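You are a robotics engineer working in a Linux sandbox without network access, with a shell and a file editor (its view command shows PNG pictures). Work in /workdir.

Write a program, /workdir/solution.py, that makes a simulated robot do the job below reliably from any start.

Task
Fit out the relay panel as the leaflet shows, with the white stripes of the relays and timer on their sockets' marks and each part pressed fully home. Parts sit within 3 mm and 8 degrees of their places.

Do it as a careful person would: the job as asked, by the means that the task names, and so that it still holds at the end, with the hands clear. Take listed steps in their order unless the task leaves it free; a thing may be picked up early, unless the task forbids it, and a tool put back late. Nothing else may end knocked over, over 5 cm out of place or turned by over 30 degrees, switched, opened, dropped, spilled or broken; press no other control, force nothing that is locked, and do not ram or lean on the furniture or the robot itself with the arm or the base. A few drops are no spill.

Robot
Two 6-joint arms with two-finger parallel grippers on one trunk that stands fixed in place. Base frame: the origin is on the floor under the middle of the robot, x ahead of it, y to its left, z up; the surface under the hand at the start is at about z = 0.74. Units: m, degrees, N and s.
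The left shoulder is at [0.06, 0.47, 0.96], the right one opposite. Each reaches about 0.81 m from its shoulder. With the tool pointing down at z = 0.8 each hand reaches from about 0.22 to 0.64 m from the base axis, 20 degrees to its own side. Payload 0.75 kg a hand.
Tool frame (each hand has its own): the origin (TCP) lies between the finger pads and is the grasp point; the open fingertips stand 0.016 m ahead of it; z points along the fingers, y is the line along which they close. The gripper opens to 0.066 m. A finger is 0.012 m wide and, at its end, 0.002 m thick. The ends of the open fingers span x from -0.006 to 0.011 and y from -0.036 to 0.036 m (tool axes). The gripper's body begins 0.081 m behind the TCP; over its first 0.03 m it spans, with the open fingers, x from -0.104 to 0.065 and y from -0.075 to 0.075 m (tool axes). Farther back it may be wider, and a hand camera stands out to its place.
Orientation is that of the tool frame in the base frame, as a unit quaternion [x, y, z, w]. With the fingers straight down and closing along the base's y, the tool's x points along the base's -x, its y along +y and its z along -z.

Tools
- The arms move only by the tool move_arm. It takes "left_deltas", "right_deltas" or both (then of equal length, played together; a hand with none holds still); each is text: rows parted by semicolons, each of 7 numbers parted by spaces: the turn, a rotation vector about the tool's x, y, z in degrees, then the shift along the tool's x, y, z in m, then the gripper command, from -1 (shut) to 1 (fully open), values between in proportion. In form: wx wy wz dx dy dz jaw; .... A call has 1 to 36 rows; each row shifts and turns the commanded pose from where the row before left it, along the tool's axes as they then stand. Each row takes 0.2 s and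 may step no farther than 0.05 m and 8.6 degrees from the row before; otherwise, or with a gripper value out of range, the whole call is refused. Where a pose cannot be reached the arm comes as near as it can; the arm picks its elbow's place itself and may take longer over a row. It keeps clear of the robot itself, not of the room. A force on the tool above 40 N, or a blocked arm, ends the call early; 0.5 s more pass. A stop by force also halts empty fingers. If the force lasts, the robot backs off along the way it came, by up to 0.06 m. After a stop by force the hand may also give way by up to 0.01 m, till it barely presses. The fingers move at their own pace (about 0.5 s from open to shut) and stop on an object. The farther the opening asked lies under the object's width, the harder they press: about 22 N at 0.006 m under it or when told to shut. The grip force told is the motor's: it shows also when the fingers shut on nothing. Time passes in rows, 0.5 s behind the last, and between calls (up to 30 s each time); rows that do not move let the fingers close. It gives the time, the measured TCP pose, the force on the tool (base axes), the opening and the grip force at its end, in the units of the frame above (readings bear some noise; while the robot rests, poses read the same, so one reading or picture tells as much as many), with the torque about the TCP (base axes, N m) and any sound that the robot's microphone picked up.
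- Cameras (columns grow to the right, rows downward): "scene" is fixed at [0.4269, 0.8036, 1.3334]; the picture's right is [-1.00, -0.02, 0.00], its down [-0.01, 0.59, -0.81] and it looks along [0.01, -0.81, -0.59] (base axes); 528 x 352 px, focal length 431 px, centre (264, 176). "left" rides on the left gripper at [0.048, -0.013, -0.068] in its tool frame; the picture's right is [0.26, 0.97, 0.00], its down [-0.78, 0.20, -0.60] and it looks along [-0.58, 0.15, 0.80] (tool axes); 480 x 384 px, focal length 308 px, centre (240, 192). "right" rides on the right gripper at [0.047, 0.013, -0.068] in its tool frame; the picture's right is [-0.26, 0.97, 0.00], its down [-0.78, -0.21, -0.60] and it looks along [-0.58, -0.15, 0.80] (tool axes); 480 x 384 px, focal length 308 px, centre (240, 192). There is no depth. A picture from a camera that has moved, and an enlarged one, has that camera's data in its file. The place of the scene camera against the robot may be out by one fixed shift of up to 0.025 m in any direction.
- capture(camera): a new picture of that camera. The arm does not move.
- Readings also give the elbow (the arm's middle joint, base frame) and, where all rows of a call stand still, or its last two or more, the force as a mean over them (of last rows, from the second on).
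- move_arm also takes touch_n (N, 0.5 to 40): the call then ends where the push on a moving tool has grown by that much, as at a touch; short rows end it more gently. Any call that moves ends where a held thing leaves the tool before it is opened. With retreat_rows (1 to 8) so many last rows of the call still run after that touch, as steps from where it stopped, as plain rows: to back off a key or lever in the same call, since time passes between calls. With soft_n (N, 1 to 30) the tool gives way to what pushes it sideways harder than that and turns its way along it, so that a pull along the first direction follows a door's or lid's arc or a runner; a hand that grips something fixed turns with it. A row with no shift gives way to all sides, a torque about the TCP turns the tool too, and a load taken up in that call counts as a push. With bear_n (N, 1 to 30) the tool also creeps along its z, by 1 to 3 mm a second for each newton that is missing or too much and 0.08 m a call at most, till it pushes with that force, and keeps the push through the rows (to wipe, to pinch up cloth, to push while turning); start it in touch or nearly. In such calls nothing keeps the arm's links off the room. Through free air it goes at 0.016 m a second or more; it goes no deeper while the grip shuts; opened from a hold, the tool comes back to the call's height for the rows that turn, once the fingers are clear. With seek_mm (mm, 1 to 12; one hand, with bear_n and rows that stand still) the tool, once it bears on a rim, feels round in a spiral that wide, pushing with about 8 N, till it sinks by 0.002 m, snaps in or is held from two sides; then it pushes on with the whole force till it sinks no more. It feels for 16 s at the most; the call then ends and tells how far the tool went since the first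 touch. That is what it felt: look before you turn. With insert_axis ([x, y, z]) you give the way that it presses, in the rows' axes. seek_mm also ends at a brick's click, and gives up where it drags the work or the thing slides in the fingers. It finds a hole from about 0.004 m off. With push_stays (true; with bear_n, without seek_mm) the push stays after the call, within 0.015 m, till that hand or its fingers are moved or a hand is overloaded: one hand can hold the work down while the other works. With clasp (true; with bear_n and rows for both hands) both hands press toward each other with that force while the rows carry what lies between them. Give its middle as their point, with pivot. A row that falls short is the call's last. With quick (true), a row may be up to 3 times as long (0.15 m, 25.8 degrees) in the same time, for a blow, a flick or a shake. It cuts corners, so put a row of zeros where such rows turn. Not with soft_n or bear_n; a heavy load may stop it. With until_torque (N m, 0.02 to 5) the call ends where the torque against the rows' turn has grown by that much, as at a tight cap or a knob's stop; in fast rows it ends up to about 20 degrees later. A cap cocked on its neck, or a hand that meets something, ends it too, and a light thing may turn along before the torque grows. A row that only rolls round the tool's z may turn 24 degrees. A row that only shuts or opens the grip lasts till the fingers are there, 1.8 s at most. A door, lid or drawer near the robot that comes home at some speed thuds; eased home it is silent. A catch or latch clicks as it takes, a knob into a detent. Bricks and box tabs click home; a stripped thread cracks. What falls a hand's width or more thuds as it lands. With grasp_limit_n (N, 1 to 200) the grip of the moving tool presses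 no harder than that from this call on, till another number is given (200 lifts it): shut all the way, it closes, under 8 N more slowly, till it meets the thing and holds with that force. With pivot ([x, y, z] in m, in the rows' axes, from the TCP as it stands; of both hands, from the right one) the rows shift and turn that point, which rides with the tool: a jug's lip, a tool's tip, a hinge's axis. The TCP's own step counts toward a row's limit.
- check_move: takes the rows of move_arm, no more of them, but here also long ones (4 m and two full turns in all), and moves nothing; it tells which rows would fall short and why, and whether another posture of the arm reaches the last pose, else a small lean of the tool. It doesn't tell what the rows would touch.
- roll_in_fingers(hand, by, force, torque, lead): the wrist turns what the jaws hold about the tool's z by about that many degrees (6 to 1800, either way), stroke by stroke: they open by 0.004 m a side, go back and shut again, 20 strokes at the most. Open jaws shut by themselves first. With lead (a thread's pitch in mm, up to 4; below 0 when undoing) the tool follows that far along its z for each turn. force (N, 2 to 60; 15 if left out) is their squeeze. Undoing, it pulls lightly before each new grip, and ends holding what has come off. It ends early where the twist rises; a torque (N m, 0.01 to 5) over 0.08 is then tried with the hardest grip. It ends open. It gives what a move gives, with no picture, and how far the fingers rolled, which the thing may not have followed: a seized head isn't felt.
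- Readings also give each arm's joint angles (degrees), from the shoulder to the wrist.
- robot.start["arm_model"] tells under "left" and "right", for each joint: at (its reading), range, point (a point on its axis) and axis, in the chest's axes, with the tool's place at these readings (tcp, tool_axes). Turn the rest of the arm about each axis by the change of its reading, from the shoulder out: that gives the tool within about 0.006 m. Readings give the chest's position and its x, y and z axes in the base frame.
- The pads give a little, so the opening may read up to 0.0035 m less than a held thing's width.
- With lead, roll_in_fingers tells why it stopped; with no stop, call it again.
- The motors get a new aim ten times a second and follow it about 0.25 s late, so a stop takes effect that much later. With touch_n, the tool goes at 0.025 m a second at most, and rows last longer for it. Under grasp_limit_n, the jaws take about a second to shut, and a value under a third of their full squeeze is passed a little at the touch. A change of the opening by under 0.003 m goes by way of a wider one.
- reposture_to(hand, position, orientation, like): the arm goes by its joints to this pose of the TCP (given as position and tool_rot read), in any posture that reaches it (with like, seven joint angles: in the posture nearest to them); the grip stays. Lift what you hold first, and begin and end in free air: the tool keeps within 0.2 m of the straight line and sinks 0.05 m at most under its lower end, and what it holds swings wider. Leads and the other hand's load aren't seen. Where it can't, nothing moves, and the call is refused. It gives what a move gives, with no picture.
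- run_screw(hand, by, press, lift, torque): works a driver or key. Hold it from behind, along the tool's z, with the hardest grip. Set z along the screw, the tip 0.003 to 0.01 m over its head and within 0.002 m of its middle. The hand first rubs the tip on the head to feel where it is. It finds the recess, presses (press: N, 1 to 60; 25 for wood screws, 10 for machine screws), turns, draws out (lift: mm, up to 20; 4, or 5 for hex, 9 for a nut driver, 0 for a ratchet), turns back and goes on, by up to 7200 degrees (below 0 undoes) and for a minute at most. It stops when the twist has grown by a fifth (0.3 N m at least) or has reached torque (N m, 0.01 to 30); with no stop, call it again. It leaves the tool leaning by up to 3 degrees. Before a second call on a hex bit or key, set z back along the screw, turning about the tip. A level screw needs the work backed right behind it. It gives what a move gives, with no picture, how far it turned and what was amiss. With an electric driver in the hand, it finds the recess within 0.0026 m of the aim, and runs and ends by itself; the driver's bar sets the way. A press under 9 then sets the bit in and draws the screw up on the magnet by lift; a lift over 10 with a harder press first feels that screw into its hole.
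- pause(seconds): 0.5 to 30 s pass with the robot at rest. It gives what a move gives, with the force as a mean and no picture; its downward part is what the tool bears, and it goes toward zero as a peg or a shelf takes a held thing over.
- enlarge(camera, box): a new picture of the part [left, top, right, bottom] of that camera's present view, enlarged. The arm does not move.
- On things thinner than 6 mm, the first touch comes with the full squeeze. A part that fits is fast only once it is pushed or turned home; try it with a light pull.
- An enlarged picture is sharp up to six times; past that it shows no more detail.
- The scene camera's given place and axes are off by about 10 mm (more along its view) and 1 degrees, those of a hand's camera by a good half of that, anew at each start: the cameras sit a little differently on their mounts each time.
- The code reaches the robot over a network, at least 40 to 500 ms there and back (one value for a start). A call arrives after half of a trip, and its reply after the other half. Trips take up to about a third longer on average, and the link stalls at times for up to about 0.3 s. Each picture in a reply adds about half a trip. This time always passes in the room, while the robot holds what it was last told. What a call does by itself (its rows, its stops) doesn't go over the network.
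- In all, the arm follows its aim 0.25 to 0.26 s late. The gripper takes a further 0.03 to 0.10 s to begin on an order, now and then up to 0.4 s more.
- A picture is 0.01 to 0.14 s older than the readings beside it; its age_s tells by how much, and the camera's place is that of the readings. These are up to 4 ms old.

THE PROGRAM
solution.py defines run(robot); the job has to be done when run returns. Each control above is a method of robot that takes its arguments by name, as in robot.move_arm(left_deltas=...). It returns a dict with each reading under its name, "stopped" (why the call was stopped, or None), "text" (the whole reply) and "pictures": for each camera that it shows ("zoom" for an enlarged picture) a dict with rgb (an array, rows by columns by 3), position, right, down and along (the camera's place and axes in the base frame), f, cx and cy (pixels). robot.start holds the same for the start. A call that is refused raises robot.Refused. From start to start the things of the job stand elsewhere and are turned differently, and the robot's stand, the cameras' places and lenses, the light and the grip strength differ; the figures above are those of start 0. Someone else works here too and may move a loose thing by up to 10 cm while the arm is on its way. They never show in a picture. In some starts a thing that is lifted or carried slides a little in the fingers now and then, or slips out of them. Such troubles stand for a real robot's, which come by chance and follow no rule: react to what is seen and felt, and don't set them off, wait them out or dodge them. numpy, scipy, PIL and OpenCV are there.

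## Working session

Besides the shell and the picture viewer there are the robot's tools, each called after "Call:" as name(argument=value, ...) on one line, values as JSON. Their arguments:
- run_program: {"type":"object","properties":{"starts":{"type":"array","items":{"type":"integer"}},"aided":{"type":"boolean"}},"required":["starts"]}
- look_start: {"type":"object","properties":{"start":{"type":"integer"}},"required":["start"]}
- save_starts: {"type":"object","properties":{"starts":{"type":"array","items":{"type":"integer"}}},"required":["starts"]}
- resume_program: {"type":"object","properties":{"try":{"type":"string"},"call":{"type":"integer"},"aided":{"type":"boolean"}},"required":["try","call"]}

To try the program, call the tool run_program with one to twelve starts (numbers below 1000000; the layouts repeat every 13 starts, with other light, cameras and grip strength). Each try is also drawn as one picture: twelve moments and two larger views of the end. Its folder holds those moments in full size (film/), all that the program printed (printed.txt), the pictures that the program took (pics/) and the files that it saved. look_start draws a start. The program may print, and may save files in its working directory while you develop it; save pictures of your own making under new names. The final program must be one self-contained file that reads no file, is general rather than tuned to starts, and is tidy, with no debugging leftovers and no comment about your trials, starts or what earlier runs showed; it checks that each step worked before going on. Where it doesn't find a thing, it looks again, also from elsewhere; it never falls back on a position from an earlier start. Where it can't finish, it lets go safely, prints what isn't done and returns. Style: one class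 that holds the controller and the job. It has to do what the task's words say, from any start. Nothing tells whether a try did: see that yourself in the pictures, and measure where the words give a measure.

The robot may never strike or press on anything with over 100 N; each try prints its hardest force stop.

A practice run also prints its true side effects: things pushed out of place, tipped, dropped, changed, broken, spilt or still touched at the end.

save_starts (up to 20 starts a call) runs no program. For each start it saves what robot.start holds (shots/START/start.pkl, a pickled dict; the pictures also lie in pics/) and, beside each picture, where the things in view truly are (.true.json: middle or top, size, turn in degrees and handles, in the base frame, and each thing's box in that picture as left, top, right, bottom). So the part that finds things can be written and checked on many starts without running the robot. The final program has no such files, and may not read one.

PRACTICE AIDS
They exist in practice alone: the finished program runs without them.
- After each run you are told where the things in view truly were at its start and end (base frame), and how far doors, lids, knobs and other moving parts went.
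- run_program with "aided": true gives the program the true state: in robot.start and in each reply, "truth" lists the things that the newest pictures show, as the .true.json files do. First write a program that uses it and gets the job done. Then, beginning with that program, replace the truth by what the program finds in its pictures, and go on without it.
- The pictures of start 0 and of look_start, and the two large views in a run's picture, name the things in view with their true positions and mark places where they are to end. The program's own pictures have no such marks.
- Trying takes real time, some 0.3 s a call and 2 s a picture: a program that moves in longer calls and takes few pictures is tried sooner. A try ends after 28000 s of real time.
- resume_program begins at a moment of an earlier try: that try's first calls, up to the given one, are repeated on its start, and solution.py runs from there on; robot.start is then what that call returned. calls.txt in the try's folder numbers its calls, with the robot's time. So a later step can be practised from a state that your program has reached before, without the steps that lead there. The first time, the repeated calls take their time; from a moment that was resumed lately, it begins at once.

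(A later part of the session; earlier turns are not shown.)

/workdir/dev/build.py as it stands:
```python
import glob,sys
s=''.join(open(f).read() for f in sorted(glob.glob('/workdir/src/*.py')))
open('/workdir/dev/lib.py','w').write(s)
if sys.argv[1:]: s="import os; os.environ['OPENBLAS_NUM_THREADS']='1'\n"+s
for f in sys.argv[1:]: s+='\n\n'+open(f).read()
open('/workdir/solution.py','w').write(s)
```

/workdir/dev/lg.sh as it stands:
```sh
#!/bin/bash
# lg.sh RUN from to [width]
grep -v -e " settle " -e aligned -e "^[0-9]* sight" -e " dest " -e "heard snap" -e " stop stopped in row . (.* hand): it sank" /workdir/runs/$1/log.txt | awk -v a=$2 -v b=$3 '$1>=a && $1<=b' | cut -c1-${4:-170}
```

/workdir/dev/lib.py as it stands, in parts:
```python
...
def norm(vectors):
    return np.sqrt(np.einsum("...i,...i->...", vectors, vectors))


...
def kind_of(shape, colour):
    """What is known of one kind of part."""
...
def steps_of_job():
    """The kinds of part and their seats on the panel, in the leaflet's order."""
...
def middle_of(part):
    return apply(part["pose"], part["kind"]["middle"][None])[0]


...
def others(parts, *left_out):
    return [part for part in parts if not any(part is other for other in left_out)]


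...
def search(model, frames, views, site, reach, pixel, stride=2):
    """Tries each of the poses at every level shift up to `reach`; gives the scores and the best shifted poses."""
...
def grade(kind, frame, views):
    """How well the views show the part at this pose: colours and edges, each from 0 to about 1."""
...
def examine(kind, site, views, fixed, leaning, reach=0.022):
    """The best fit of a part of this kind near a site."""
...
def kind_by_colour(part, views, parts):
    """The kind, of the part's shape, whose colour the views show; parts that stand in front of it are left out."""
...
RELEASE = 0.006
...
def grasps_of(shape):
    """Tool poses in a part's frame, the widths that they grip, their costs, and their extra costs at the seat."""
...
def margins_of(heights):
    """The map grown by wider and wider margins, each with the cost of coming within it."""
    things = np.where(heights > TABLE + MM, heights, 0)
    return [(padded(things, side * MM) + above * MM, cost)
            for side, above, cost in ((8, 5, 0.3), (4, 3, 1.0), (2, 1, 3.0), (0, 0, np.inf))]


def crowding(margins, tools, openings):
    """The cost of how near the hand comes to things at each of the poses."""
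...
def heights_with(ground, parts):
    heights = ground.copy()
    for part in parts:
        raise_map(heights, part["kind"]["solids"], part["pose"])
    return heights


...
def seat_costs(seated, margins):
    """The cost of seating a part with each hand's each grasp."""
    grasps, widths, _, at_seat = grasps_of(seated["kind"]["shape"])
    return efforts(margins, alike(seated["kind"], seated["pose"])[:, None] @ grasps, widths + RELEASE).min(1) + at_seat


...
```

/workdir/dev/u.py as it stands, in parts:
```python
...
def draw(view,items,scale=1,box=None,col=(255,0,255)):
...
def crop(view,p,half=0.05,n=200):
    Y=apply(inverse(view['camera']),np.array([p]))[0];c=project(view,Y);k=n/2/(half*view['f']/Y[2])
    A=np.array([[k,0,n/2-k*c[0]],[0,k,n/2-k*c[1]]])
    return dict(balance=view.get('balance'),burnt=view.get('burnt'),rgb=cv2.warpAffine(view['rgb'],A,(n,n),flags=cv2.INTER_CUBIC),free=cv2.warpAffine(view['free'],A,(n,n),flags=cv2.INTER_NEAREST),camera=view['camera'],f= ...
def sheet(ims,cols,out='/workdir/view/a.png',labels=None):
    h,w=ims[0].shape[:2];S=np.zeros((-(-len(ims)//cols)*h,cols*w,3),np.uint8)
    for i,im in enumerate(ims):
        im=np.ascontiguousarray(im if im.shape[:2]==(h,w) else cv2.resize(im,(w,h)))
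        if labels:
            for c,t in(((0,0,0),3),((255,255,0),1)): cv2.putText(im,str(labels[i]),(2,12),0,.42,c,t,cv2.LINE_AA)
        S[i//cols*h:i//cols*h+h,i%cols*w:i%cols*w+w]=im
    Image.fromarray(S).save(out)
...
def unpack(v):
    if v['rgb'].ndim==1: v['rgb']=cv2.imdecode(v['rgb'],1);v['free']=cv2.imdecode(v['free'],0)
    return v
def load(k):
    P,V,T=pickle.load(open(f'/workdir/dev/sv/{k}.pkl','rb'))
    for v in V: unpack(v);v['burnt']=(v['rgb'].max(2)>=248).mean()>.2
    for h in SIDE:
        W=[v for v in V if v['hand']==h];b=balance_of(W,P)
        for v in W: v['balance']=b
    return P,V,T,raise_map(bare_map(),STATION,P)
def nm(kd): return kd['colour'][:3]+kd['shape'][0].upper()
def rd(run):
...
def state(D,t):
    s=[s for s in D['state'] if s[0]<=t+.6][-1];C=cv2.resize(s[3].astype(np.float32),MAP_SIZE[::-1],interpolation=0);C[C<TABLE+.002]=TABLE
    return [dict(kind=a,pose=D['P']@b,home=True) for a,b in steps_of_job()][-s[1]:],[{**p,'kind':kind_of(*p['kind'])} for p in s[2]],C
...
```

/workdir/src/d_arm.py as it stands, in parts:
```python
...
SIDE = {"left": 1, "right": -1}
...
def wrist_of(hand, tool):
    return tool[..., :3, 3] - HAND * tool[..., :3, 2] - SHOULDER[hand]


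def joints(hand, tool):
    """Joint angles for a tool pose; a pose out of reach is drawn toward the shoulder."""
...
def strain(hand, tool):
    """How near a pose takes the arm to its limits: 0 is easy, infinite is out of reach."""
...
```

View /workdir/runs/028_start74/film.png

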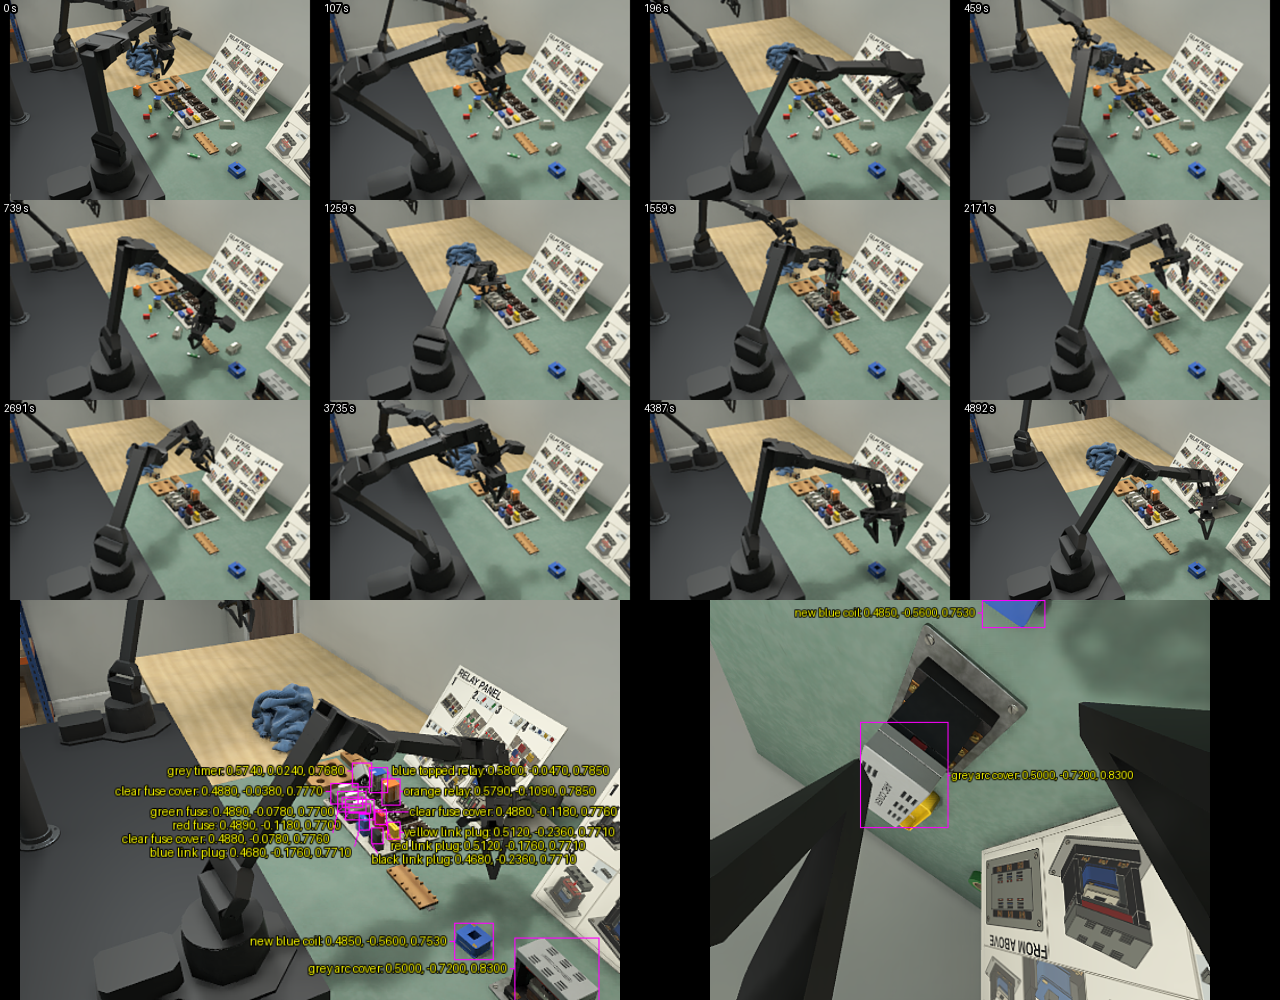

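```bash
cd /workdir && cat dev/u.py; dev/lg.sh 028_start74 0 720 150 | cut -c1-150
```

```text
import os; os.environ['OPENBLAS_NUM_THREADS']='1'
import sys,pickle,time,glob
from PIL import Image
for _f in sorted(glob.glob('/workdir/src/*.py')): exec(compile(open(_f).read(),_f,'exec'))
np.set_printoptions(precision=2,suppress=True,linewidth=170)
U=np.array([1e3]*3+[57.3]*3)
def draw(view,items,scale=1,box=None,col=(255,0,255)):
    im=cv2.resize(view['rgb'],None,fx=scale,fy=scale,interpolation=cv2.INTER_CUBIC)
    fr=cv2.resize(view['free'],im.shape[1::-1],interpolation=cv2.INTER_NEAREST);im[fr==0]=im[fr==0]//2+np.uint8([50,0,0])
    for model,T in items:
        M=inverse(view['camera'])@T;idx=visible_edges(model,inverse(M)[:3,3]);Y=apply(M,model['points'][idx])
        for u,v in (project(view,Y[Y[:,2]>0.01])+0.5)*scale-0.5:
            if abs(u)<1e4 and abs(v)<1e4: cv2.circle(im,(int(u*16),int(v*16)),10,col,-1,cv2.LINE_AA,4)
    if box is not None: im=im[int(box[1]*scale):int(box[3]*scale),int(box[0]*scale):int(box[2]*scale)]
    return im
def crop(view,p,half=0.05,n=200):
    Y=apply(inverse(view['camera']),np.array([p]))[0];c=project(view,Y);k=n/2/(half*view['f']/Y[2])
    A=np.array([[k,0,n/2-k*c[0]],[0,k,n/2-k*c[1]]])
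    return dict(balance=view.get('balance'),burnt=view.get('burnt'),rgb=cv2.warpAffine(view['rgb'],A,(n,n),flags=cv2.INTER_CUBIC),free=cv2.warpAffine(view['free'],A,(n,n),flags=cv2.INTER_NEAREST),camera=view['camera'],f=view['f']*k,centre=A@np.r_[view['centre'],1])
def sheet(ims,cols,out='/workdir/view/a.png',labels=None):
    h,w=ims[0].shape[:2];S=np.zeros((-(-len(ims)//cols)*h,cols*w,3),np.uint8)
    for i,im in enumerate(ims):
        im=np.ascontiguousarray(im if im.shape[:2]==(h,w) else cv2.resize(im,(w,h)))
        if labels:
            for c,t in(((0,0,0),3),((255,255,0),1)): cv2.putText(im,str(labels[i]),(2,12),0,.42,c,t,cv2.LINE_AA)
        S[i//cols*h:i//cols*h+h,i%cols*w:i%cols*w+w]=im
    Image.fromarray(S).save(out)
def nominal(start,h):
    m=start['arm_model'][h];u,_,vt=np.linalg.svd(np.array(m['tool_axes']).T)
    return inverse(pose(u@vt,np.array(m['tcp'])+[0,0,.96]))@camera_of(start['pictures'][h])
def kind_named(n):
    if 'timer' in n: return kind_of('relay','grey')
    if 'fuse cover' in n: return kind_of('cover','grey')
    for s in('fuse','plug','relay'):
        if n.endswith(s): return kind_of(s,n.split()[0])
def truths(P,T):
    d=P[:3,3]-[round((P[0,3]-.03)/.05)*.05+.03,round((P[1,3]-.01)/.05)*.05+.01,.74];out=[]
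    for t in T:
        if kind_named(t['name']) and not any(norm(t['centre']+d-o[1])<.01 for o in out): out.append((kind_named(t['name']),t['centre']+d,t))
    return out

def unpack(v):
    if v['rgb'].ndim==1: v['rgb']=cv2.imdecode(v['rgb'],1);v['free']=cv2.imdecode(v['free'],0)
    return v
def load(k):
    P,V,T=pickle.load(open(f'/workdir/dev/sv/{k}.pkl','rb'))
    for v in V: unpack(v);v['burnt']=(v['rgb'].max(2)>=248).mean()>.2
    for h in SIDE:
        W=[v for v in V if v['hand']==h];b=balance_of(W,P)
        for v in W: v['balance']=b
    return P,V,T,raise_map(bare_map(),STATION,P)
def nm(kd): return kd['colour'][:3]+kd['shape'][0].upper()
def rd(run):
    f=open(glob.glob(f'/workdir/runs/{run}/data.pkl')[0],'rb');D={'view':[],'fit':[],'state':[],'move':[],'cal':[]}
    while 1:
        try: x=pickle.load(f)
        except Exception: break
        D[x[0]].append(x[1] if x[0]=='view' else x[1:])
    if D['cal']:
        D['P']=D['cal'][0][0];D['ns']=len(D['cal'][0][1]);D['fx']=raise_map(bare_map(),STATION,D['P'])
        for v,(c,b) in zip(D['view'],D['cal'][0][1]): v['camera']=c;v['balance']=b
    return D
def state(D,t):
    s=[s for s in D['state'] if s[0]<=t+.6][-1];C=cv2.resize(s[3].astype(np.float32),MAP_SIZE[::-1],interpolation=0);C[C<TABLE+.002]=TABLE
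    return [dict(kind=a,pose=D['P']@b,home=True) for a,b in steps_of_job()][-s[1]:],[{**p,'kind':kind_of(*p['kind'])} for p in s[2]],C
def hmap(H,box=(.2,.9,-.6,.6),top=.12,k=1):
    a,b=cells(np.array([[box[0],box[2]],[box[1],box[3]]])).astype(int);h=H[a[1]:b[1],a[0]:b[0]][::-1,::-1]
    im=cv2.applyColorMap((((h-TABLE)/top).clip(0,1)**.6*255).astype(np.uint8),cv2.COLORMAP_TURBO)[...,::-1]
    return cv2.resize(im,None,fx=k,fy=k,interpolation=0)
13 mount 0.85 [-7.3 -2.1 -1.3 0.2 0.6 -0.1]
133 mount 0.83 [-2.5 2.5 -2.6 0.1 -0.5 0.2]
218 pass False 8 ['greenfuse', 'redfuse', 'greycover', 'redplug', 'yellowplug', 'blueplug', 'blackplug', 'bluerelay', 'orangerelay', 'greyrelay']
262 inspect [29, 30] bluP g 1.16 o 0.79 moved [ 0.2 -0.1 0.2] 4 err [-0.6 -0.1 -1.1] tilt 74 74 yaw -22.00 -21 
271 inspect [31, 32] greC g 1.11 o 0.74 moved [ 0.4 -0.5 -0.5] 0 err [ 2.1 -0.9 -3. ] tilt 0 0 yaw 102.00 102 
287 inspect [33, 34] greC g 1.22 o 0.79 moved [ 1. -0.3 1.5] 1 err [ 0.7 -0.9 -0.7] tilt 0 0 yaw -45.00 -44 
296 inspect [35, 36] redP g 1.18 o 0.80 moved [-0.4 0.7 0.1] 1 err [ 0. -0.5 0.2] tilt 0 0 yaw -26.00 -25 
306 inspect [37, 38] greC g 1.14 o 0.77 moved [ 0.5 1.1 -0.7] 0 err [ 1.5 0.9 -2.7] tilt 0 0 yaw -117.00 63 
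315 inspect [39, 40] bluR g 1.07 o 0.84 moved [ 0. -0.3 -1. ] 0 err [-0.2 -0.5 0.2] tilt 0 0 yaw -126.00 -125 [ 3.9 -1.5 -1.5 -1.3]
324 inspect [41, 42] redF g 0.99 o 0.79 moved [-0.7 0.6 -1.1] 5 err [-0.1 -0.1 -1.1] tilt 0 3 yaw 97.00 -82 
337 inspect [43, 44] oraR g 0.96 o 0.84 moved [-0. 0.2 -0. ] 0 err [-1.5 -1.3 1.4] tilt 0 0 yaw -147.00 -147 [ 3.9 -1.5 -1.6 -1.3]
347 inspect [45, 46] blaP g 0.89 o 0.79 moved [-0.3 0.1 -1.1] 0 err [-0. 0.4 -1.3] tilt 0 0 yaw -8.00 -7 
369 inspect [47, 48] greR g 0.81 o 0.79 moved [1.1 0.3 0.4] 1 err [-58.9 206.5 -10.6] tilt 77 89 yaw 0.00 95 [ 0.1 -0.2 -1.1 -1.4]
373 more [ 0.8 -0.4 -0.9 -1.3]
387 inspect [50, 51] greF g 1.05 o 0.83 moved [-1.1 0.9 1.5] 0 err [-0.5 0. -0. ] tilt 12 24 yaw 125.00 -52 
398 inspect [52, 53] greF g 0.89 o 0.80 moved [ 1.8 0.8 -0.9] 7 err [ 1.7 -1.7 -1.9] tilt 0 6 yaw -137.00 43 
398 pass True 3 ['yellowplug', 'bluerelay']
398 pass False 16 ['yellowplug', 'bluerelay']
445 inspect [54, 55] yelP g 1.00 o 0.83 moved [0.3 0. 0.5] 0 err [ 0.5 -0.8 0.4] tilt 0 0 yaw -101.00 78 
454 inspect [56, 57] greR g 0.72 o 0.63 moved [ 0.1 0.9 -1.7] 3 err [ 157.2 -229.6 4.6] tilt 77 179 yaw 0.00 -96 [ 0. -0.6 -1.2 -0.3]
464 inspect [58, 59] bluR g 0.46 o 0.57 moved [-4. 10.6 4.4] 109 err [-84.8 186.3 17.4] tilt 90 47 yaw 22.00 161 [-0.2 -0.6 -0.9 -0.4]
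482 inspect [60, 61] greR g 1.17 o 0.81 moved [ 1. -14.4 -2.1] 178 err [ 0.5 -1.2 -1.4] tilt 77 78 yaw 0.00 -1 [ 0.3 -0.3 -0.3 -1. ]
482 pass True 6 ['bluerelay']
507 inspect [62, 63] bluR g 0.19 o 0.31 moved [ 4.3 -2.3 -1.9] 83 err [ 72.5 110.7 4.1] tilt 90 29 yaw 22.00 65 [-1. -1.3 -1.1 -1.1]
674 pass False 8 ['bluerelay']
674 pass True 3 ['bluerelay']
674 pass False 16 ['bluerelay']
707 inspect [88, 89] greR g 0.70 o 0.63 moved [ 18.8 -11.1 0.1] 101 err [ 174.5 -262.4 5.7] tilt 77 117 yaw 0.00 75 [ 0. 0. -0.7 -0.6]
718 inspect [90, 91] greR g 0.34 o 0.46 moved [10.7 2.5 5. ] 3 err [ -37. -685.2 7.4] tilt 77 177 yaw 0.00 176 [ 0. -0.4 -0.7 -0.2]
718 pass True 6 ['bluerelay']
718 ==== MOVE green fuse 0.46 right [ 387.2 -422.2 745.1] call 216 cpu 142 real 684
```

```bash
cd /workdir/dev && cat t_raw.py t_id.py; python3 t_raw.py 028_start74 4 300 47 48 49 39 60 61 56 88
```

```text
"""RUN cols size n...: raw crops round fits"""
exec(open('/workdir/dev/u.py').read())
ims=[];L=[];size=int(sys.argv[3]);D=rd(sys.argv[1])
for a in sys.argv[4:]:
    if '_' in a: D=rd(a);continue
    n=int(a);v=unpack(D['view'][n]);m=None
    for w,V,s,c,T,g in D['fit']:
        for k,cam in V:
            if k==n: v['camera']=cam;m=middle_of(dict(kind=kind_of(s,c),pose=T))
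    ims.append((crop(v,m,.045,size) if size and m is not None else v)['rgb']);L.append(n)
sheet(ims,int(sys.argv[2]),labels=L)
from u import *
def tints(part, views):
    shape = part["kind"]["shape"]
    names = sorted({kind["colour"] for kind, _ in steps_of_job() if kind["shape"] == shape})
    model, total, weights = kind_of(shape, "blue")["fine"], np.zeros(len(names)), 1e-9
    for view in views:
        eye = (inverse(part["pose"]) @ view["camera"])[:3, 3]
        facing = (unit(eye - model["spots"]) * model["spot_normals"]).sum(1)
        index = np.flatnonzero((facing > 0.2) & (model["colours"] == "blue"))
        index = index[~hidden(part["kind"]["fine"], eye, model["spots"][index])]
        at = pixels(view, apply(part["pose"], model["spots"][index]))
        weight, like = facing[index] * lookup(view["free"], at), likeness(view, lookup(view["rgb"], at))
        total, weights = total + [weight @ like[name] for name in names], weights + weight.sum()
    return dict(zip(names, total / weights)),weights
for r in sys.argv[1:]:
    D=rd(r);P=D['P']
    for w,V,s,c,T,g in D['fit']:
        if w!='inspect' or s=='cover': continue
        W=[{**unpack(dict(D['view'][k])),'camera':cam} for k,cam in V];p=dict(kind=kind_of(s,c),pose=T)
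        t=min(truths(P,W[0]['truth']+W[-1]['truth']),key=lambda t:norm(t[1]-middle_of(p)),default=None)
        if t is None or norm(t[1]-middle_of(p))>.02: continue
        S,n=tints(p,W);tc=t[0]['colour'];o=max(v for k,v in S.items() if k!=tc)
        if S.get(tc,0)-o<.5 or c!=tc: print(r,[k for k,_ in V],nm(p['kind']),nm(t[0]),'up %.1f n %.0f'%(T[2,2],n),{k:round(float(v),2) for k,v in S.items()})
```

View /workdir/view/a.png

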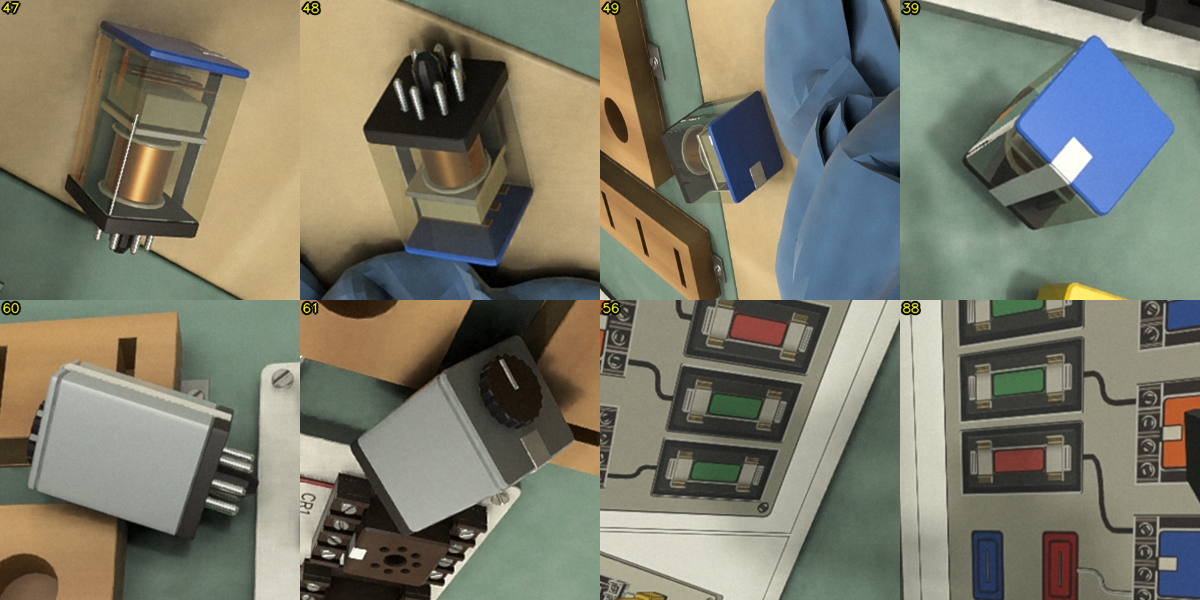

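```bash
cd /workdir/dev && cat > t_tmp.py <<'EOF'
from u import *
D=rd('028_start74');P=D['P']
for w,V,s,c,T,g in D['fit']:
    if V[0][0]==47:
        W=[{**unpack(dict(D['view'][k])),'camera':cam} for k,cam in V];p=dict(kind=kind_of(s,c),pose=T)
        print(g[:2],middle_of(p),T[:3,2])
        ims=[draw(crop(v,middle_of(p),.045,300),[(p['kind']['rough'],T)]) for v in W]
        for col in('blue','grey','orange'):
            f=examine(kind_of('relay',col),middle_of(p),W,D['fx'],False);print(col,f['grade'],f['outline'],grade(f['kind'],f['pose'],W),middle_of(f),f['pose'][:3,2],nm(kind_by_colour(f,W,[])))
            if col=='blue': ims+=[draw(crop(v,middle_of(p),.045,300),[(f['kind']['rough'],f['pose'])]) for v in W]
        sheet(ims,4)
    if V[0][0] in(56,88,58,62,90): print(V[0][0],middle_of(dict(kind=kind_of(s,c),pose=T)))
EOF
python3 t_tmp.py
```

```text
('relay', 'grey') [0.51 0.23 0.76] [-0.4   0.92  0.  ]
blue 0.826523677554671 0.817940972117341 [0.67 0.79] [0.52 0.23 0.76] [-0.4   0.92  0.  ] bluR
grey 0.7731948523564527 0.7891256786655829 [0.65 0.77] [0.51 0.23 0.76] [-0.4   0.92  0.01] greR
orange 0.2935730154877909 0.8207658468281518 [0.24 0.77] [0.52 0.23 0.76] [-0.39  0.92  0.01] bluR
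56 [ 0.73 -0.2   0.77]
58 [0.43 0.42 0.77]
62 [0.59 0.34 0.76]
88 [ 0.75 -0.23  0.77]
90 [ 0.54 -0.66  0.78]
```

View /workdir/view/a.png

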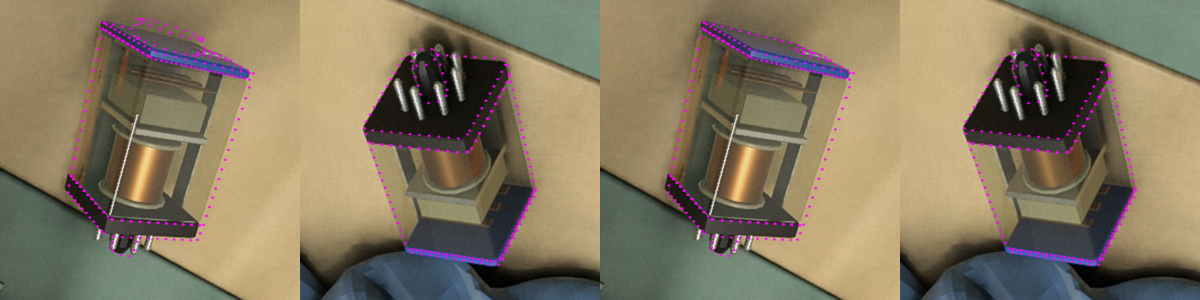

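```bash
cd /workdir && cat runs/02[78]_*/log.txt | grep " inspect " | python3 -c "
import sys,re,numpy as np
T=[];F=[]
for l in sys.stdin:
    m=re.search(r'\] (\w+) g (\S+) o (\S+)',l);e=re.search(r'err \[([^\]]*)\]',l)
    ok=e and np.linalg.norm([float(x) for x in e.group(1).split()])<8
    (T if ok else F).append((float(m.group(3)),float(m.group(2)),m.group(1)))
print(len(T),len(F));print(sorted(T)[:25]);print(sorted(T,key=lambda t:t[1])[:12]);print(sorted(F)[::-1][:30])
"; dev/lg.sh 028_start83 1425 1490 160;  dev/lg.sh 028_start83 1825 2005 190 | grep -v push; awk '$1>=1825 && $1<=1880' runs/028_start83/log.txt | grep dest
```

```text
296 53
[(0.68, 0.94, 'greC'), (0.69, 0.96, 'greC'), (0.71, 0.98, 'greC'), (0.71, 0.98, 'greC'), (0.72, 1.02, 'greC'), (0.72, 1.07, 'greC'), (0.73, 0.98, 'greC'), (0.74, 1.07, 'greC'), (0.74, 1.11, 'greC'), (0.75, 0.79, 'greF'), (0.75, 0.8, 'bluR'), (0.75, 1.0, 'greC'), (0.75, 1.1, 'greC'), (0.76, 0.92, 'greF'), (0.76, 0.98, 'redF'), (0.76, 1.03, 'greC'), (0.76, 1.09, 'greR'), (0.76, 1.1, 'greC'), (0.76, 1.1, 'yelP'), (0.76, 1.19, 'greC'), (0.77, 0.82, 'redP'), (0.77, 0.91, 'greF'), (0.77, 0.92, 'greF'), (0.77, 0.93, 'greF'), (0.77, 0.95, 'bluP')]
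[(0.78, 0.75, 'bluR'), (0.75, 0.79, 'greF'), (0.75, 0.8, 'bluR'), (0.81, 0.82, 'bluR'), (0.77, 0.82, 'redP'), (0.79, 0.82, 'bluR'), (0.82, 0.83, 'bluR'), (0.79, 0.83, 'greF'), (0.82, 0.83, 'bluR'), (0.8, 0.83, 'bluR'), (0.8, 0.83, 'bluR'), (0.78, 0.85, 'greR')]
[(0.79, 0.81, 'greR'), (0.72, 0.77, 'greR'), (0.66, 0.48, 'greR'), (0.64, 0.73, 'blaP'), (0.63, 0.72, 'greR'), (0.63, 0.71, 'greR'), (0.63, 0.7, 'greR'), (0.62, 0.57, 'greR'), (0.62, 0.35, 'greR'), (0.61, 0.56, 'greR'), (0.61, 0.54, 'greR'), (0.61, 0.33, 'greR'), (0.6, 0.63, 'blaP'), (0.6, 0.54, 'greR'), (0.6, 0.54, 'greR'), (0.59, 0.57, 'blaP'), (0.59, 0.48, 'greR'), (0.59, 0.16, 'greF'), (0.57, 0.46, 'bluR'), (0.57, 0.45, 'greR'), (0.57, 0.33, 'greR'), (0.56, 0.65, 'blaP'), (0.56, 0.46, 'greR'), (0.55, 0.65, 'blaP'), (0.55, 0.54, 'greR'), (0.54, 0.45, 'bluR'), (0.54, 0.44, 'bluR'), (0.53, 0.4, 'greR'), (0.52, 0.49, 'bluR'), (0.52, 0.47, 'greR')]
1428 in seat [182, 183] blaP g 1.15 o 0.78 moved [ 2.1 -0.5 0.1] 1 err [ 0.1 0.4 -1.1] tilt 1 1 yaw -90.00 -90 
1428 off seat 0.37 0.14 1.11 True
1428 ==== MOVE grey relay 10.69 left [681.9 127.6 756.8] call 700 cpu 99 real 1286
1440 hover [184] greR g 1.16 o 0.73 moved [-0.2 0. -0.7] 0 err [-0.3 -0.5 0.1] tilt 90 90 yaw 177.00 32 [ 0.3 -1. -0.5 0. ]
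1446 shut 32.10 32.80 [-0.4 -0.2 0.2] 32.70
1458 measure [185, 186] greR g 1.16 o 0.69 moved [ 1.4 0.1 -1.5] 1 err [ 0.9 0.5 -0.1] tilt 89 88 yaw -163.00 -170 [ 0.3 -1. -0.5 0. ]
1464 set down 0.14
1486 inspect [187, 188] greR g 1.12 o 0.82 moved [-1. -1.3 -1.1] 0 err [-1. -1.2 -0.6] tilt 90 89 yaw -106.00 169 [ 0.9 -1.7 -0.7 -0.4]
1486 ==== MOVE blue relay 0.22 left [391.4 391.9 772.3] call 725 cpu 106 real 1343
1825 in seat [225, 226] bluR g 1.07 o 0.85 moved [ 1.2 -0.3 0.2] 0 err [-0.4 -0.1 -0.1] tilt 0 0 yaw -90.00 -89 [ 2.3 -0.8 -0.6 -0.6]
1825 off seat 0.17 -0.50 0.40 True
1825 ==== MOVE grey relay 2.40 right [347. -87.1 755.4] call 902 cpu 130 real 1660
1830 hover [227] greR g 1.12 o 0.84 moved [ 1. 0.7 -0.7] 0 err [-0. -0.5 -1.3] tilt 90 89 yaw -106.00 166 [ 0.9 -1.7 -0.7 -0.4]
1840 shut 32.30 32.80 [-0.3 -1.1 0.1] 32.90
1854 measure [228, 229] greR g 1.12 o 0.62 moved [-0.9 -0. 0.8] 1 err [-2.4 -0.2 0.1] tilt 2 1 yaw -92.00 -91 [ 0.9 -1.7 -0.7 -0.4]
1858 measure [230, 231] greR g 1.12 o 0.70 moved [0.2 0.2 0.2] 1 err [-1.9 -0.4 1. ] tilt 2 0 yaw -93.00 -93 [ 0.9 -1.4 -0.7 -0.8]
1862 measure [232, 233] greR g 1.12 o 0.69 moved [-0.2 -0.2 0.2] 0 err [-1.7 -0.3 0.5] tilt 2 0 yaw -93.00 -92 [ 1. -1.2 -0.7 -1. ]
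1866 measure [234, 235] greR g 1.12 o 0.61 moved [ 0.1 -0.3 0.1] 1 err [-1.9 -0.6 0.4] tilt 2 1 yaw -93.00 -91 [ 0.9 -1. -0.7 -1.1]
1870 measure [236, 237] greR g 1.12 o 0.67 moved [-0.2 -0. -0. ] 0 err [-2.4 -0.9 0.8] tilt 3 0 yaw -94.00 -93 [ 1.3 -0.9 -0.7 -1.2]
1874 measure [238, 239] greR g 1.12 o 0.68 moved [0.2 0.3 0.2] 0 err [-2.3 -0.8 0.9] tilt 2 0 yaw -93.00 -92 [ 1.1 -0.9 -0.7 -1.3]
1878 measure [240, 241] greR g 1.12 o 0.65 moved [-0.1 0.2 -0.2] 0 err [-1.5 -0.5 1.3] tilt 2 0 yaw -93.00 -92 [ 1. -0.9 -0.7 -1.3]
1878 MISHAP the part doesn't go in
1912 inspect [242, 243] greR g 1.10 o 0.82 moved [ -3.1 -0.8 -32.7] 2 err [ 1. -1.3 -1.3] tilt 90 89 yaw 96.00 145 [ 0.9 -1.4 -0.7 -1.1]
1912 ==== MOVE grey relay 2.44 right [351. -98.2 754.7] call 955 cpu 137 real 1742
1924 hover [244] greR g 1.10 o 0.84 moved [ 0.6 -0.2 0. ] 0 err [ 1.7 -1.4 -1.2] tilt 90 89 yaw 96.00 145 [ 0.9 -1.4 -0.7 -1.1]
1934 shut 32.30 32.80 [-0. 0.3 -0.2] 32.70
1945 measure [245, 246] greR g 1.10 o 0.72 moved [-0.3 -2. -1.1] 1 err [-1.1 -2.3 -0.3] tilt 2 1 yaw -92.00 -92 [ 0.9 -1.4 -0.7 -1.1]
1949 measure [247, 248] greR g 1.10 o 0.71 moved [0.3 0.5 0.3] 0 err [-1.3 -1.7 -0.6] tilt 0 0 yaw -93.00 -92 [ 1.6 -1.1 -0.1 -1.2]
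1953 measure [249, 250] greR g 1.10 o 0.69 moved [0.1 0.2 0.5] 2 err [-1.3 -1.7 0.6] tilt 0 2 yaw -93.00 -92 [ 2. -0.9 -0.3 -1.3]
1962 measure [251, 252] greR g 1.10 o 0.71 moved [-0.2 -0.1 -0.5] 1 err [-1. -1.2 0.2] tilt 2 1 yaw -93.00 -92 [ 1.3 -1. -0.2 -1.3]
1966 measure [253, 254] greR g 1.10 o 0.72 moved [ 0.1 0.3 -0.1] 0 err [-1. -1.4 0.1] tilt 0 0 yaw -93.00 -92 [ 0.7 -1. -0.4 -1.3]
1970 measure [255, 256] greR g 1.10 o 0.71 moved [ 0. -0.1 0.2] 0 err [-1.2 -1.4 -0. ] tilt 0 0 yaw -93.00 -92 [ 1.5 -1. 0.1 -1.3]
1974 measure [257, 258] greR g 1.10 o 0.71 moved [0.1 0.1 0. ] 0 err [-0.9 -1.4 -0.3] tilt 0 0 yaw -93.00 -92 [ 1. -0.9 -0.2 -1.2]
1974 MISHAP the part doesn't go in
2004 inspect [259, 260] greR g 1.23 o 0.83 moved [ -0.6 0.9 -34.9] 1 err [ 0.8 -1.1 -1.5] tilt 90 89 yaw -34.00 66 [ 1.1 -1.5 -0.6 -1. ]
2004 ==== MOVE grey relay 5.41 right [ 355.8 -106. 754.5] call 1007 cpu 143 real 1833
1842 dest 1.83 True
1854 dest 0.01 True
1854 dest 0.01 True
1858 dest 0.25 True
1858 dest 0.25 True
1862 dest 0.31 True
1862 dest 0.31 True
1866 dest -0.04 True
1866 dest -0.04 True
1870 dest 0.14 True
1870 dest 0.14 True
1874 dest 0.17 True
1874 dest 0.17 True
1878 dest 0.07 True
```

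```bash
cd /workdir/dev; cat > t_tmp.py <<'EOF'
from u import *
D=rd('028_start83')
for h,O,R,T,F,t,op in D['move']:
    if 1838<t<1864: print(h,t,len(O),O[-1][:3,3],R[:3,3],T[:3,3],joints(h,O[-1]),joints(h,R),F)
print(D['cal'][0][2])
EOF
python3 t_tmp.py
```

```text
right 1838.8 3 [ 0.37 -0.08  0.74] [ 0.37 -0.1   0.76] [ 0.37 -0.1   0.77] [  38.88   55.45   70.31   33.61   70.83 -130.83] [  37.4    50.9    74.78   33.9    71.07 -129.6 ] [-4.0, -3.8, 2.7]
right 1840.2 4 [ 0.37 -0.08  0.74] [ 0.37 -0.1   0.76] [ 0.37 -0.1   0.77] [  38.88   55.45   70.31   33.61   70.83 -130.83] [  37.41   50.98   74.61   33.89   71.14 -129.53] [-5.1, -4.5, 2.7]
right 1841.8 6 [ 0.37 -0.08  0.81] [ 0.37 -0.1   0.82] [ 0.37 -0.1   0.82] [  38.89   46.85   71.18   32.41   77.32 -126.45] [  37.49   44.71   74.42   32.87   77.66 -125.06] [1.5, 1.1, -3.5]
right 1850.7 39 [ 0.58 -0.04  0.87] [ 0.59 -0.06  0.89] [ 0.58 -0.06  0.89] [27.37 59.29 45.46 56.53 56.95 90.96] [25.88 54.55 50.5  56.19 56.57 91.66] [0.8, 1.0, 1.2]
left 1854.5 16 [0.47 0.15 0.97] [0.47 0.16 0.96] [0.46 0.16 0.95] [-29.53  13.52 100.25 -37.83  36.05  38.9 ] [-29.44  13.83 101.08 -37.22  36.42  38.83] [-5.1, 2.8, 1.0]
right 1856.7 7 [ 0.58 -0.04  0.87] [ 0.59 -0.07  0.88] [ 0.58 -0.06  0.89] [27.51 57.99 48.53 57.93 54.38 88.46] [25.73 53.38 54.07 57.65 53.93 89.27] [-6.3, -3.8, 1.3]
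left 1858.4 6 [0.47 0.15 0.97] [0.47 0.16 0.96] [0.46 0.16 0.95] [-29.53  13.52 100.25 -37.83  36.05  38.9 ] [-29.46  13.83 101.06 -37.5   36.31  38.75] [-4.3, 2.5, 0.0]
right 1860.6 7 [ 0.58 -0.04  0.87] [ 0.59 -0.07  0.88] [ 0.58 -0.06  0.89] [27.36 59.03 46.32 57.06 56.17 90.06] [25.67 53.95 52.8  57.13 55.08 90.2 ] [-8.0, -3.9, -0.2]
left 1862.4 6 [0.47 0.15 0.97] [0.47 0.16 0.96] [0.46 0.15 0.95] [-29.53  13.52 100.25 -37.83  36.05  38.9 ] [-29.44  13.9  100.88 -38.2   36.33  39.45] [-1.6, 1.1, 0.8]
[ 0.52  0.06 -0.08 -1.26  0.09  0.2   4.07  1.34  0.77  0.    0.    0.    0.01 -0.    0.    0.14  0.13 -0.37  0.4   1.86  2.19  0.    0.    0.   -0.   -0.    0.  ]
```

```bash
cd /workdir/dev && cat > t_drift.py <<'EOF'
from u import *
for r in sys.argv[1:]:
    D=rd(r)
    for hand in SIDE:
        M=[(t,joints(h,R)-joints(h,O[-1]),len(O)) for h,O,R,T,F,t,op in D['move'] if h==hand and len(O)>6]
        d=np.array([m[1] for m in M]);t=np.array([m[0] for m in M])
        print(r,hand,' '.join('%d:%.1f/%.1f'%(t[i],*np.median(d[i:i+20],0)[:2]) for i in range(0,len(t),20)))
EOF
python3 t_drift.py 028_start83 028_start76 028_start77 027_start65
```

```text
028_start83 left 4:0.1/0.4 277:0.2/0.6 463:-0.0/0.4 652:-0.0/0.4 894:0.0/0.5 1113:-0.1/0.5 1323:-0.1/0.4 1508:-0.0/0.6 1713:-0.0/0.5 2040:-0.1/0.4 2377:-0.2/0.3 2627:-0.4/0.3
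028_start83 right 8:-0.0/0.5 247:0.0/0.7 436:-0.1/0.1 714:-0.3/-0.7 982:-0.8/-1.4 1328:-1.7/-1.8 1739:-1.7/-4.1 1941:-1.8/-4.7 2078:-1.4/-4.4 2237:-1.4/-4.1 2379:-1.9/-4.8 2505:-1.5/-3.7 2683:-1.5/-3.5 2822:-1.5/-3.1 2975:-1.8/-2.7
028_start76 left 4:0.0/0.5 234:0.0/0.5 488:0.0/0.5 668:0.0/0.4 932:0.0/0.5 1132:0.2/0.4 1476:0.0/0.3 1741:-0.0/0.6 1947:0.0/0.6 2119:0.1/0.4 2276:-0.0/0.4 2439:0.0/0.4
028_start76 right 8:-0.0/0.7 287:0.0/0.6 499:0.0/0.2 736:-0.2/0.4 987:-0.1/-0.6 1266:0.0/0.5 1519:-0.0/0.3 2437:-0.2/0.3
028_start77 left 4:-0.0/0.4 244:0.1/0.6 479:0.1/0.4 787:0.1/0.1 1096:0.1/0.4 1318:0.0/0.7
028_start77 right 8:0.0/0.5 197:0.0/0.6 385:-0.0/0.4 686:-0.1/0.3 947:0.0/0.3 1401:-0.1/0.4
027_start65 left 4:-0.1/0.5 267:-0.0/0.5 427:0.0/0.4 675:0.0/0.6 883:-0.1/0.5 1157:-0.1/0.3 1396:0.0/0.5 1633:0.0/0.5
027_start65 right 8:-0.0/0.4 240:-0.1/0.5 450:-0.2/-0.4 693:-0.4/-1.3 958:-0.4/-1.2 1257:-0.3/-0.7 1803:-0.2/-1.7
```

```bash
cd /workdir/dev; cat > t_tmp.py <<'EOF'
from u import *
D=rd('028_start76');todo,parts,C=state(D,1820);print(D['P'][:3,3])
seats=[dict(kind=a,pose=D['P']@b,home=True) for a,b in steps_of_job()]
G,W,own,_=grasps_of('relay')
for k in range(10,14):
  for name,B in(('none',[]),('10',seats[:10]),('before',seats[:k]),('all',others(seats,seats[k]))):
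    c=seat_costs(seats[k],margins_of(heights_with(np.maximum(D['fx'],C),B)));o=[]
    for h,cc in zip(SIDE,c):
        T=seats[k]['pose']@G[cc.argmin()];o+=[h,round(cc.min(),1),np.isfinite(cc).sum(),T[:3,2] if cc.min()<99 else '']
    print(k,name,*o)
T=seats[12]['pose']@G
for h in SIDE:
    for i in np.flatnonzero((own<.5)&(T[:,2,2]<-.25)&(norm(wrist_of(h,T))<.61)): print(h,T[i,:3,2],T[i,2,0].round(1),own[i],norm(wrist_of(h,T[i])).round(3),joints(h,T[i]).round(),strain(h,T[i]).round(1),crowding(margins_of(heights_with(D['fx'],seats[:12])),T[i:i+1],W[i:i+1]+RELEASE))
EOF
python3 t_tmp.py
```

```text
[0.58 0.01 0.74]
10 none left 0.7 27 [ 0.74  0.   -0.67] right inf 0 
10 10 left 0.7 21 [ 0.74  0.   -0.67] right inf 0 
10 before left 0.7 21 [ 0.74  0.   -0.67] right inf 0 
10 all left 0.7 21 [ 0.74  0.   -0.67] right inf 0 
11 none left 2.0 13 [ 0.87  0.   -0.5 ] right inf 0 
11 10 left 2.1 8 [ 0.81  0.   -0.59] right inf 0 
11 before left 2.1 8 [ 0.81  0.   -0.59] right inf 0 
11 all left 2.1 8 [ 0.81  0.   -0.59] right inf 0 
12 none left inf 0  right inf 0 
12 10 left inf 0  right inf 0 
12 before left inf 0  right inf 0 
12 all left inf 0  right inf 0 
13 none left inf 0  right 1.0 23 [ 0.81  0.   -0.59]
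13 10 left inf 0  right 1.0 21 [ 0.81  0.   -0.59]
13 before left inf 0  right 1.0 21 [ 0.81  0.   -0.59]
13 all left inf 0  right 1.0 21 [ 0.81  0.   -0.59]
right [ 0.95  0.   -0.31] -1.0 0.0 0.591 [ 51.  76.  37. -86.  48. 104.] inf [inf]
right [ 0.91  0.   -0.41] -0.9 0.0 0.593 [ 50.  74.  35. -75.  46.  94.] inf [inf]
right [ 0.87  0.   -0.5 ] -0.9 0.0 0.598 [ 49.  75.  30. -63.  48.  83.] inf [1.]
right [ 0.81  0.   -0.59] -0.8 0.0 0.604 [ 48.  76.  24. -51.  51.  72.] inf [0.3]
right [ 0.81  0.   -0.59] 0.8 0.0 0.602 [  49.   77.   24.  -52.   51. -107.] inf [0.3]
right [ 0.87  0.   -0.5 ] 0.9 0.0 0.596 [ 50.  75.  32. -64.  47. -95.] inf [3.]
right [ 0.91  0.   -0.41] 0.9 0.0 0.592 [ 50.  75.  36. -76.  46. -84.] inf [inf]
right [ 0.95  0.   -0.31] 1.0 0.0 0.591 [ 51.  76.  37. -86.  48. -75.] inf [inf]
right [ 0.95  0.   -0.31] -1.0 0.2 0.589 [ 51.  74.  38. -85.  48. 104.] inf [inf]
right [ 0.91  0.   -0.41] -0.9 0.2 0.592 [ 50.  73.  36. -74.  47.  94.] inf [3.]
right [ 0.87  0.   -0.5 ] -0.9 0.2 0.597 [ 49.  73.  31. -62.  48.  82.] inf [0.3]
right [ 0.81  0.   -0.59] -0.8 0.2 0.604 [ 48.  75.  24. -51.  51.  71.] inf [0.]
right [ 0.74  0.   -0.67] 0.7 0.2 0.61 [  48.   74.   24.  -43.   54. -115.] inf [0.]
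right [ 0.81  0.   -0.59] 0.8 0.2 0.601 [  49.   75.   25.  -51.   51. -108.] inf [0.]
right [ 0.87  0.   -0.5 ] 0.9 0.2 0.595 [ 50.  73.  33. -64.  47. -96.] inf [0.3]
right [ 0.91  0.   -0.41] 0.9 0.2 0.591 [ 50.  73.  37. -75.  47. -85.] inf [inf]
right [ 0.95  0.   -0.31] 1.0 0.2 0.589 [ 51.  74.  38. -86.  48. -75.] inf [inf]
```

```bash
cd /workdir/dev && cat > t_tmp.py <<'EOF'
import pickle
s=pickle.load(open('/workdir/shots/0/start.pkl','rb'));m=s['arm_model']['left']
print(m.keys());print([(j['at'],j['range']) for j in m['joints']] if 'joints' in m else m)
EOF
python3 t_tmp.py; cat mkresume.py; grep -h "STOPPED" ../runs/02[3-8]*/log.txt | cut -c1-220 | sort -k2 | uniq -f1 | head -20
```

```text
dict_keys(['at', 'range', 'point', 'axis', 'slides', 'tcp', 'tool_axes'])
{'at': [24.28, 12.43, 0.0, 86.28, -0.04, 82.2, 24.09], 'range': [[-175.0, 175.0], [-104.0, 70.0], [0.0, 0.0], [2.0, 178.0], [-175.0, 175.0], [-105.0, 126.0], [-175.0, 175.0]], 'point': [[0.06, 0.47, -0.0481], [0.06, 0.47, 0.0], [0.06, 0.47, 0.0], [0.1719, 0.4195, 0.2802], [0.3521, 0.3382, 0.2499], [0.4422, 0.2976, 0.2348], [0.4407, 0.2983, 0.13]], 'axis': [[0.0, 0.0, -1.0], [0.4112, 0.9115, 0.0], [0.0, 0.0, 0.0], [0.4112, 0.9115, 0.0], [-0.901, 0.4065, 0.1513], [0.4113, 0.9115, 0.0006], [0.0141, -0.007, 0.9999]], 'slides': [False, False, False, False, False, False, False], 'tcp': [0.4394, 0.299, 0.035], 'tool_axes': [[-0.9999, 0.0025, 0.0133], [0.0026, 1.0, 0.007], [-0.0133, 0.007, -0.9999]]}
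"""RUN time [exp.py]: builds a solution.py that goes on from the state saved at that step"""
exec(open('/workdir/dev/u.py').read())
import base64,zlib,subprocess,re
run,t=sys.argv[1],float(sys.argv[2]);D=rd(run)
s=[s for s in D['state'] if s[0]<=t+.6][-1];c=D['cal'][0]
bal={v['hand']:v['balance'] for v in D['view']} if len(c)<6 else c[5]
blob=base64.b64encode(zlib.compress(pickle.dumps((s,c[2],c[3],bal))))
open('/workdir/dev/x_state.py','w').write('''import base64,zlib
STATE=%r
def restored(robot):
    s=Dev(robot);st,s.errors,s.mounts,s.balance=pickle.loads(zlib.decompress(base64.b64decode(STATE)))
    raise_map(s.fixed,STATION,s.panel);s.parts=[{**p,'kind':kind_of(*p['kind'])} for p in st[2]]
    C=cv2.resize(st[3].astype(np.float32),MAP_SIZE[::-1],interpolation=0);C[C<TABLE+.002]=TABLE;s.clutter=C
    for p in s.parts:
        if p.get('home'): raise_map(s.fixed,p['kind']['solids'],p['pose'])
    s.save('cal',s.panel,[],s.errors,s.mounts,{},s.balance)
    for h in SIDE: s.jaws[h]=s.opening(h)
    s.seats=[dict(kind=a,pose=s.panel@b,home=True) for a,b in steps_of_job()];return s,s.seats[-st[1]:]
class Started:
    def __init__(s,robot):
        s.r=robot;s.start=dict(robot.pause(seconds=0.5));s.start['pictures']={h:robot.capture(camera=h)['pictures'][h] for h in SIDE}
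    def __getattr__(s,n): return getattr(s.r,n)
def go_on(s,to_do): s.work(to_do)
def run(robot):
    s,to_do=restored(Started(robot))
    try: go_on(s,to_do)
    except Exception: s.note([l for l in traceback.format_exc().splitlines() if 'File' in l][-4:],traceback.format_exc().splitlines()[-1])
    s.note('END cpu %%.0f real %%.0f'%%(time.process_time(),time.time()-s.t0),'home',sum(bool(p.get('home')) for p in s.parts))
'''%blob)
subprocess.run(['python3','/workdir/dev/build.py','/workdir/dev/x_base.py','/workdir/dev/x_state.py',*sys.argv[3:]])
L=[l for l in open(f'/workdir/runs/{run}/calls.txt') if re.search(r'(\d+\.\d+) s',l) and abs(float(re.search(r'(\d+\.\d+) s',l).group(1))-s[0])<4]
print('state at',s[0]);print(*[l[:70] for l in L],sep='\n')
439 STOPPED None ["left hand out of reach, approached as far as the arm can: row 3 (row 3: the arm can't take that pose from this posture; short by 0.007 m and 0.0 degrees)"]
988 STOPPED None ['left hand out of reach, approached as far as the arm can: row 1 (row 1: joint 2 at its end (1 is at the shoulder); short by 0.004 m and 0.0 degrees)']
230 STOPPED None ['left hand out of reach, approached as far as the arm can: row 13 (row 13: joint 5 at its end (1 is at the shoulder); short by 0.01 m and 2.0 degrees)']
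962 STOPPED None ['right hand out of reach, approached as far as the arm can: row 1 (row 1: joint 2 at its end (1 is at the shoulder); short by 0.005 m and 0.0 degrees)']
1437 STOPPED None ['right hand out of reach, approached as far as the arm can: row 1 (row 1: joint 2 at its end (1 is at the shoulder); short by 0.006 m and 0.0 degrees)']
2030 STOPPED None ['right hand out of reach, approached as far as the arm can: row 1 (row 1: joint 5 at its end (1 is at the shoulder); short by 0.01 m and 0.0 degrees)']
2032 STOPPED None ['right hand out of reach, approached as far as the arm can: row 1 (row 1: joint 5 at its end (1 is at the shoulder); short by 0.011 m and 1.0 degrees)']
2028 STOPPED None ['right hand out of reach, approached as far as the arm can: row 5 (row 5: joint 5 at its end (1 is at the shoulder); short by 0.021 m and 3.0 degrees)']
1120 STOPPED stopped in row 2 (left hand): the force on the tool passed its limit at 41 N (the readings are from after the []
419 STOPPED stopped in row 3 (left hand): the force on the tool passed its limit at 42 N (the readings are from after the []
1482 STOPPED stopped in row 4 (left hand): the force on the tool passed its limit at 40 N (the readings are from after the []
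1480 STOPPED stopped in row 5 (left hand): the force on the tool passed its limit at 40 N (the readings are from after the []
```

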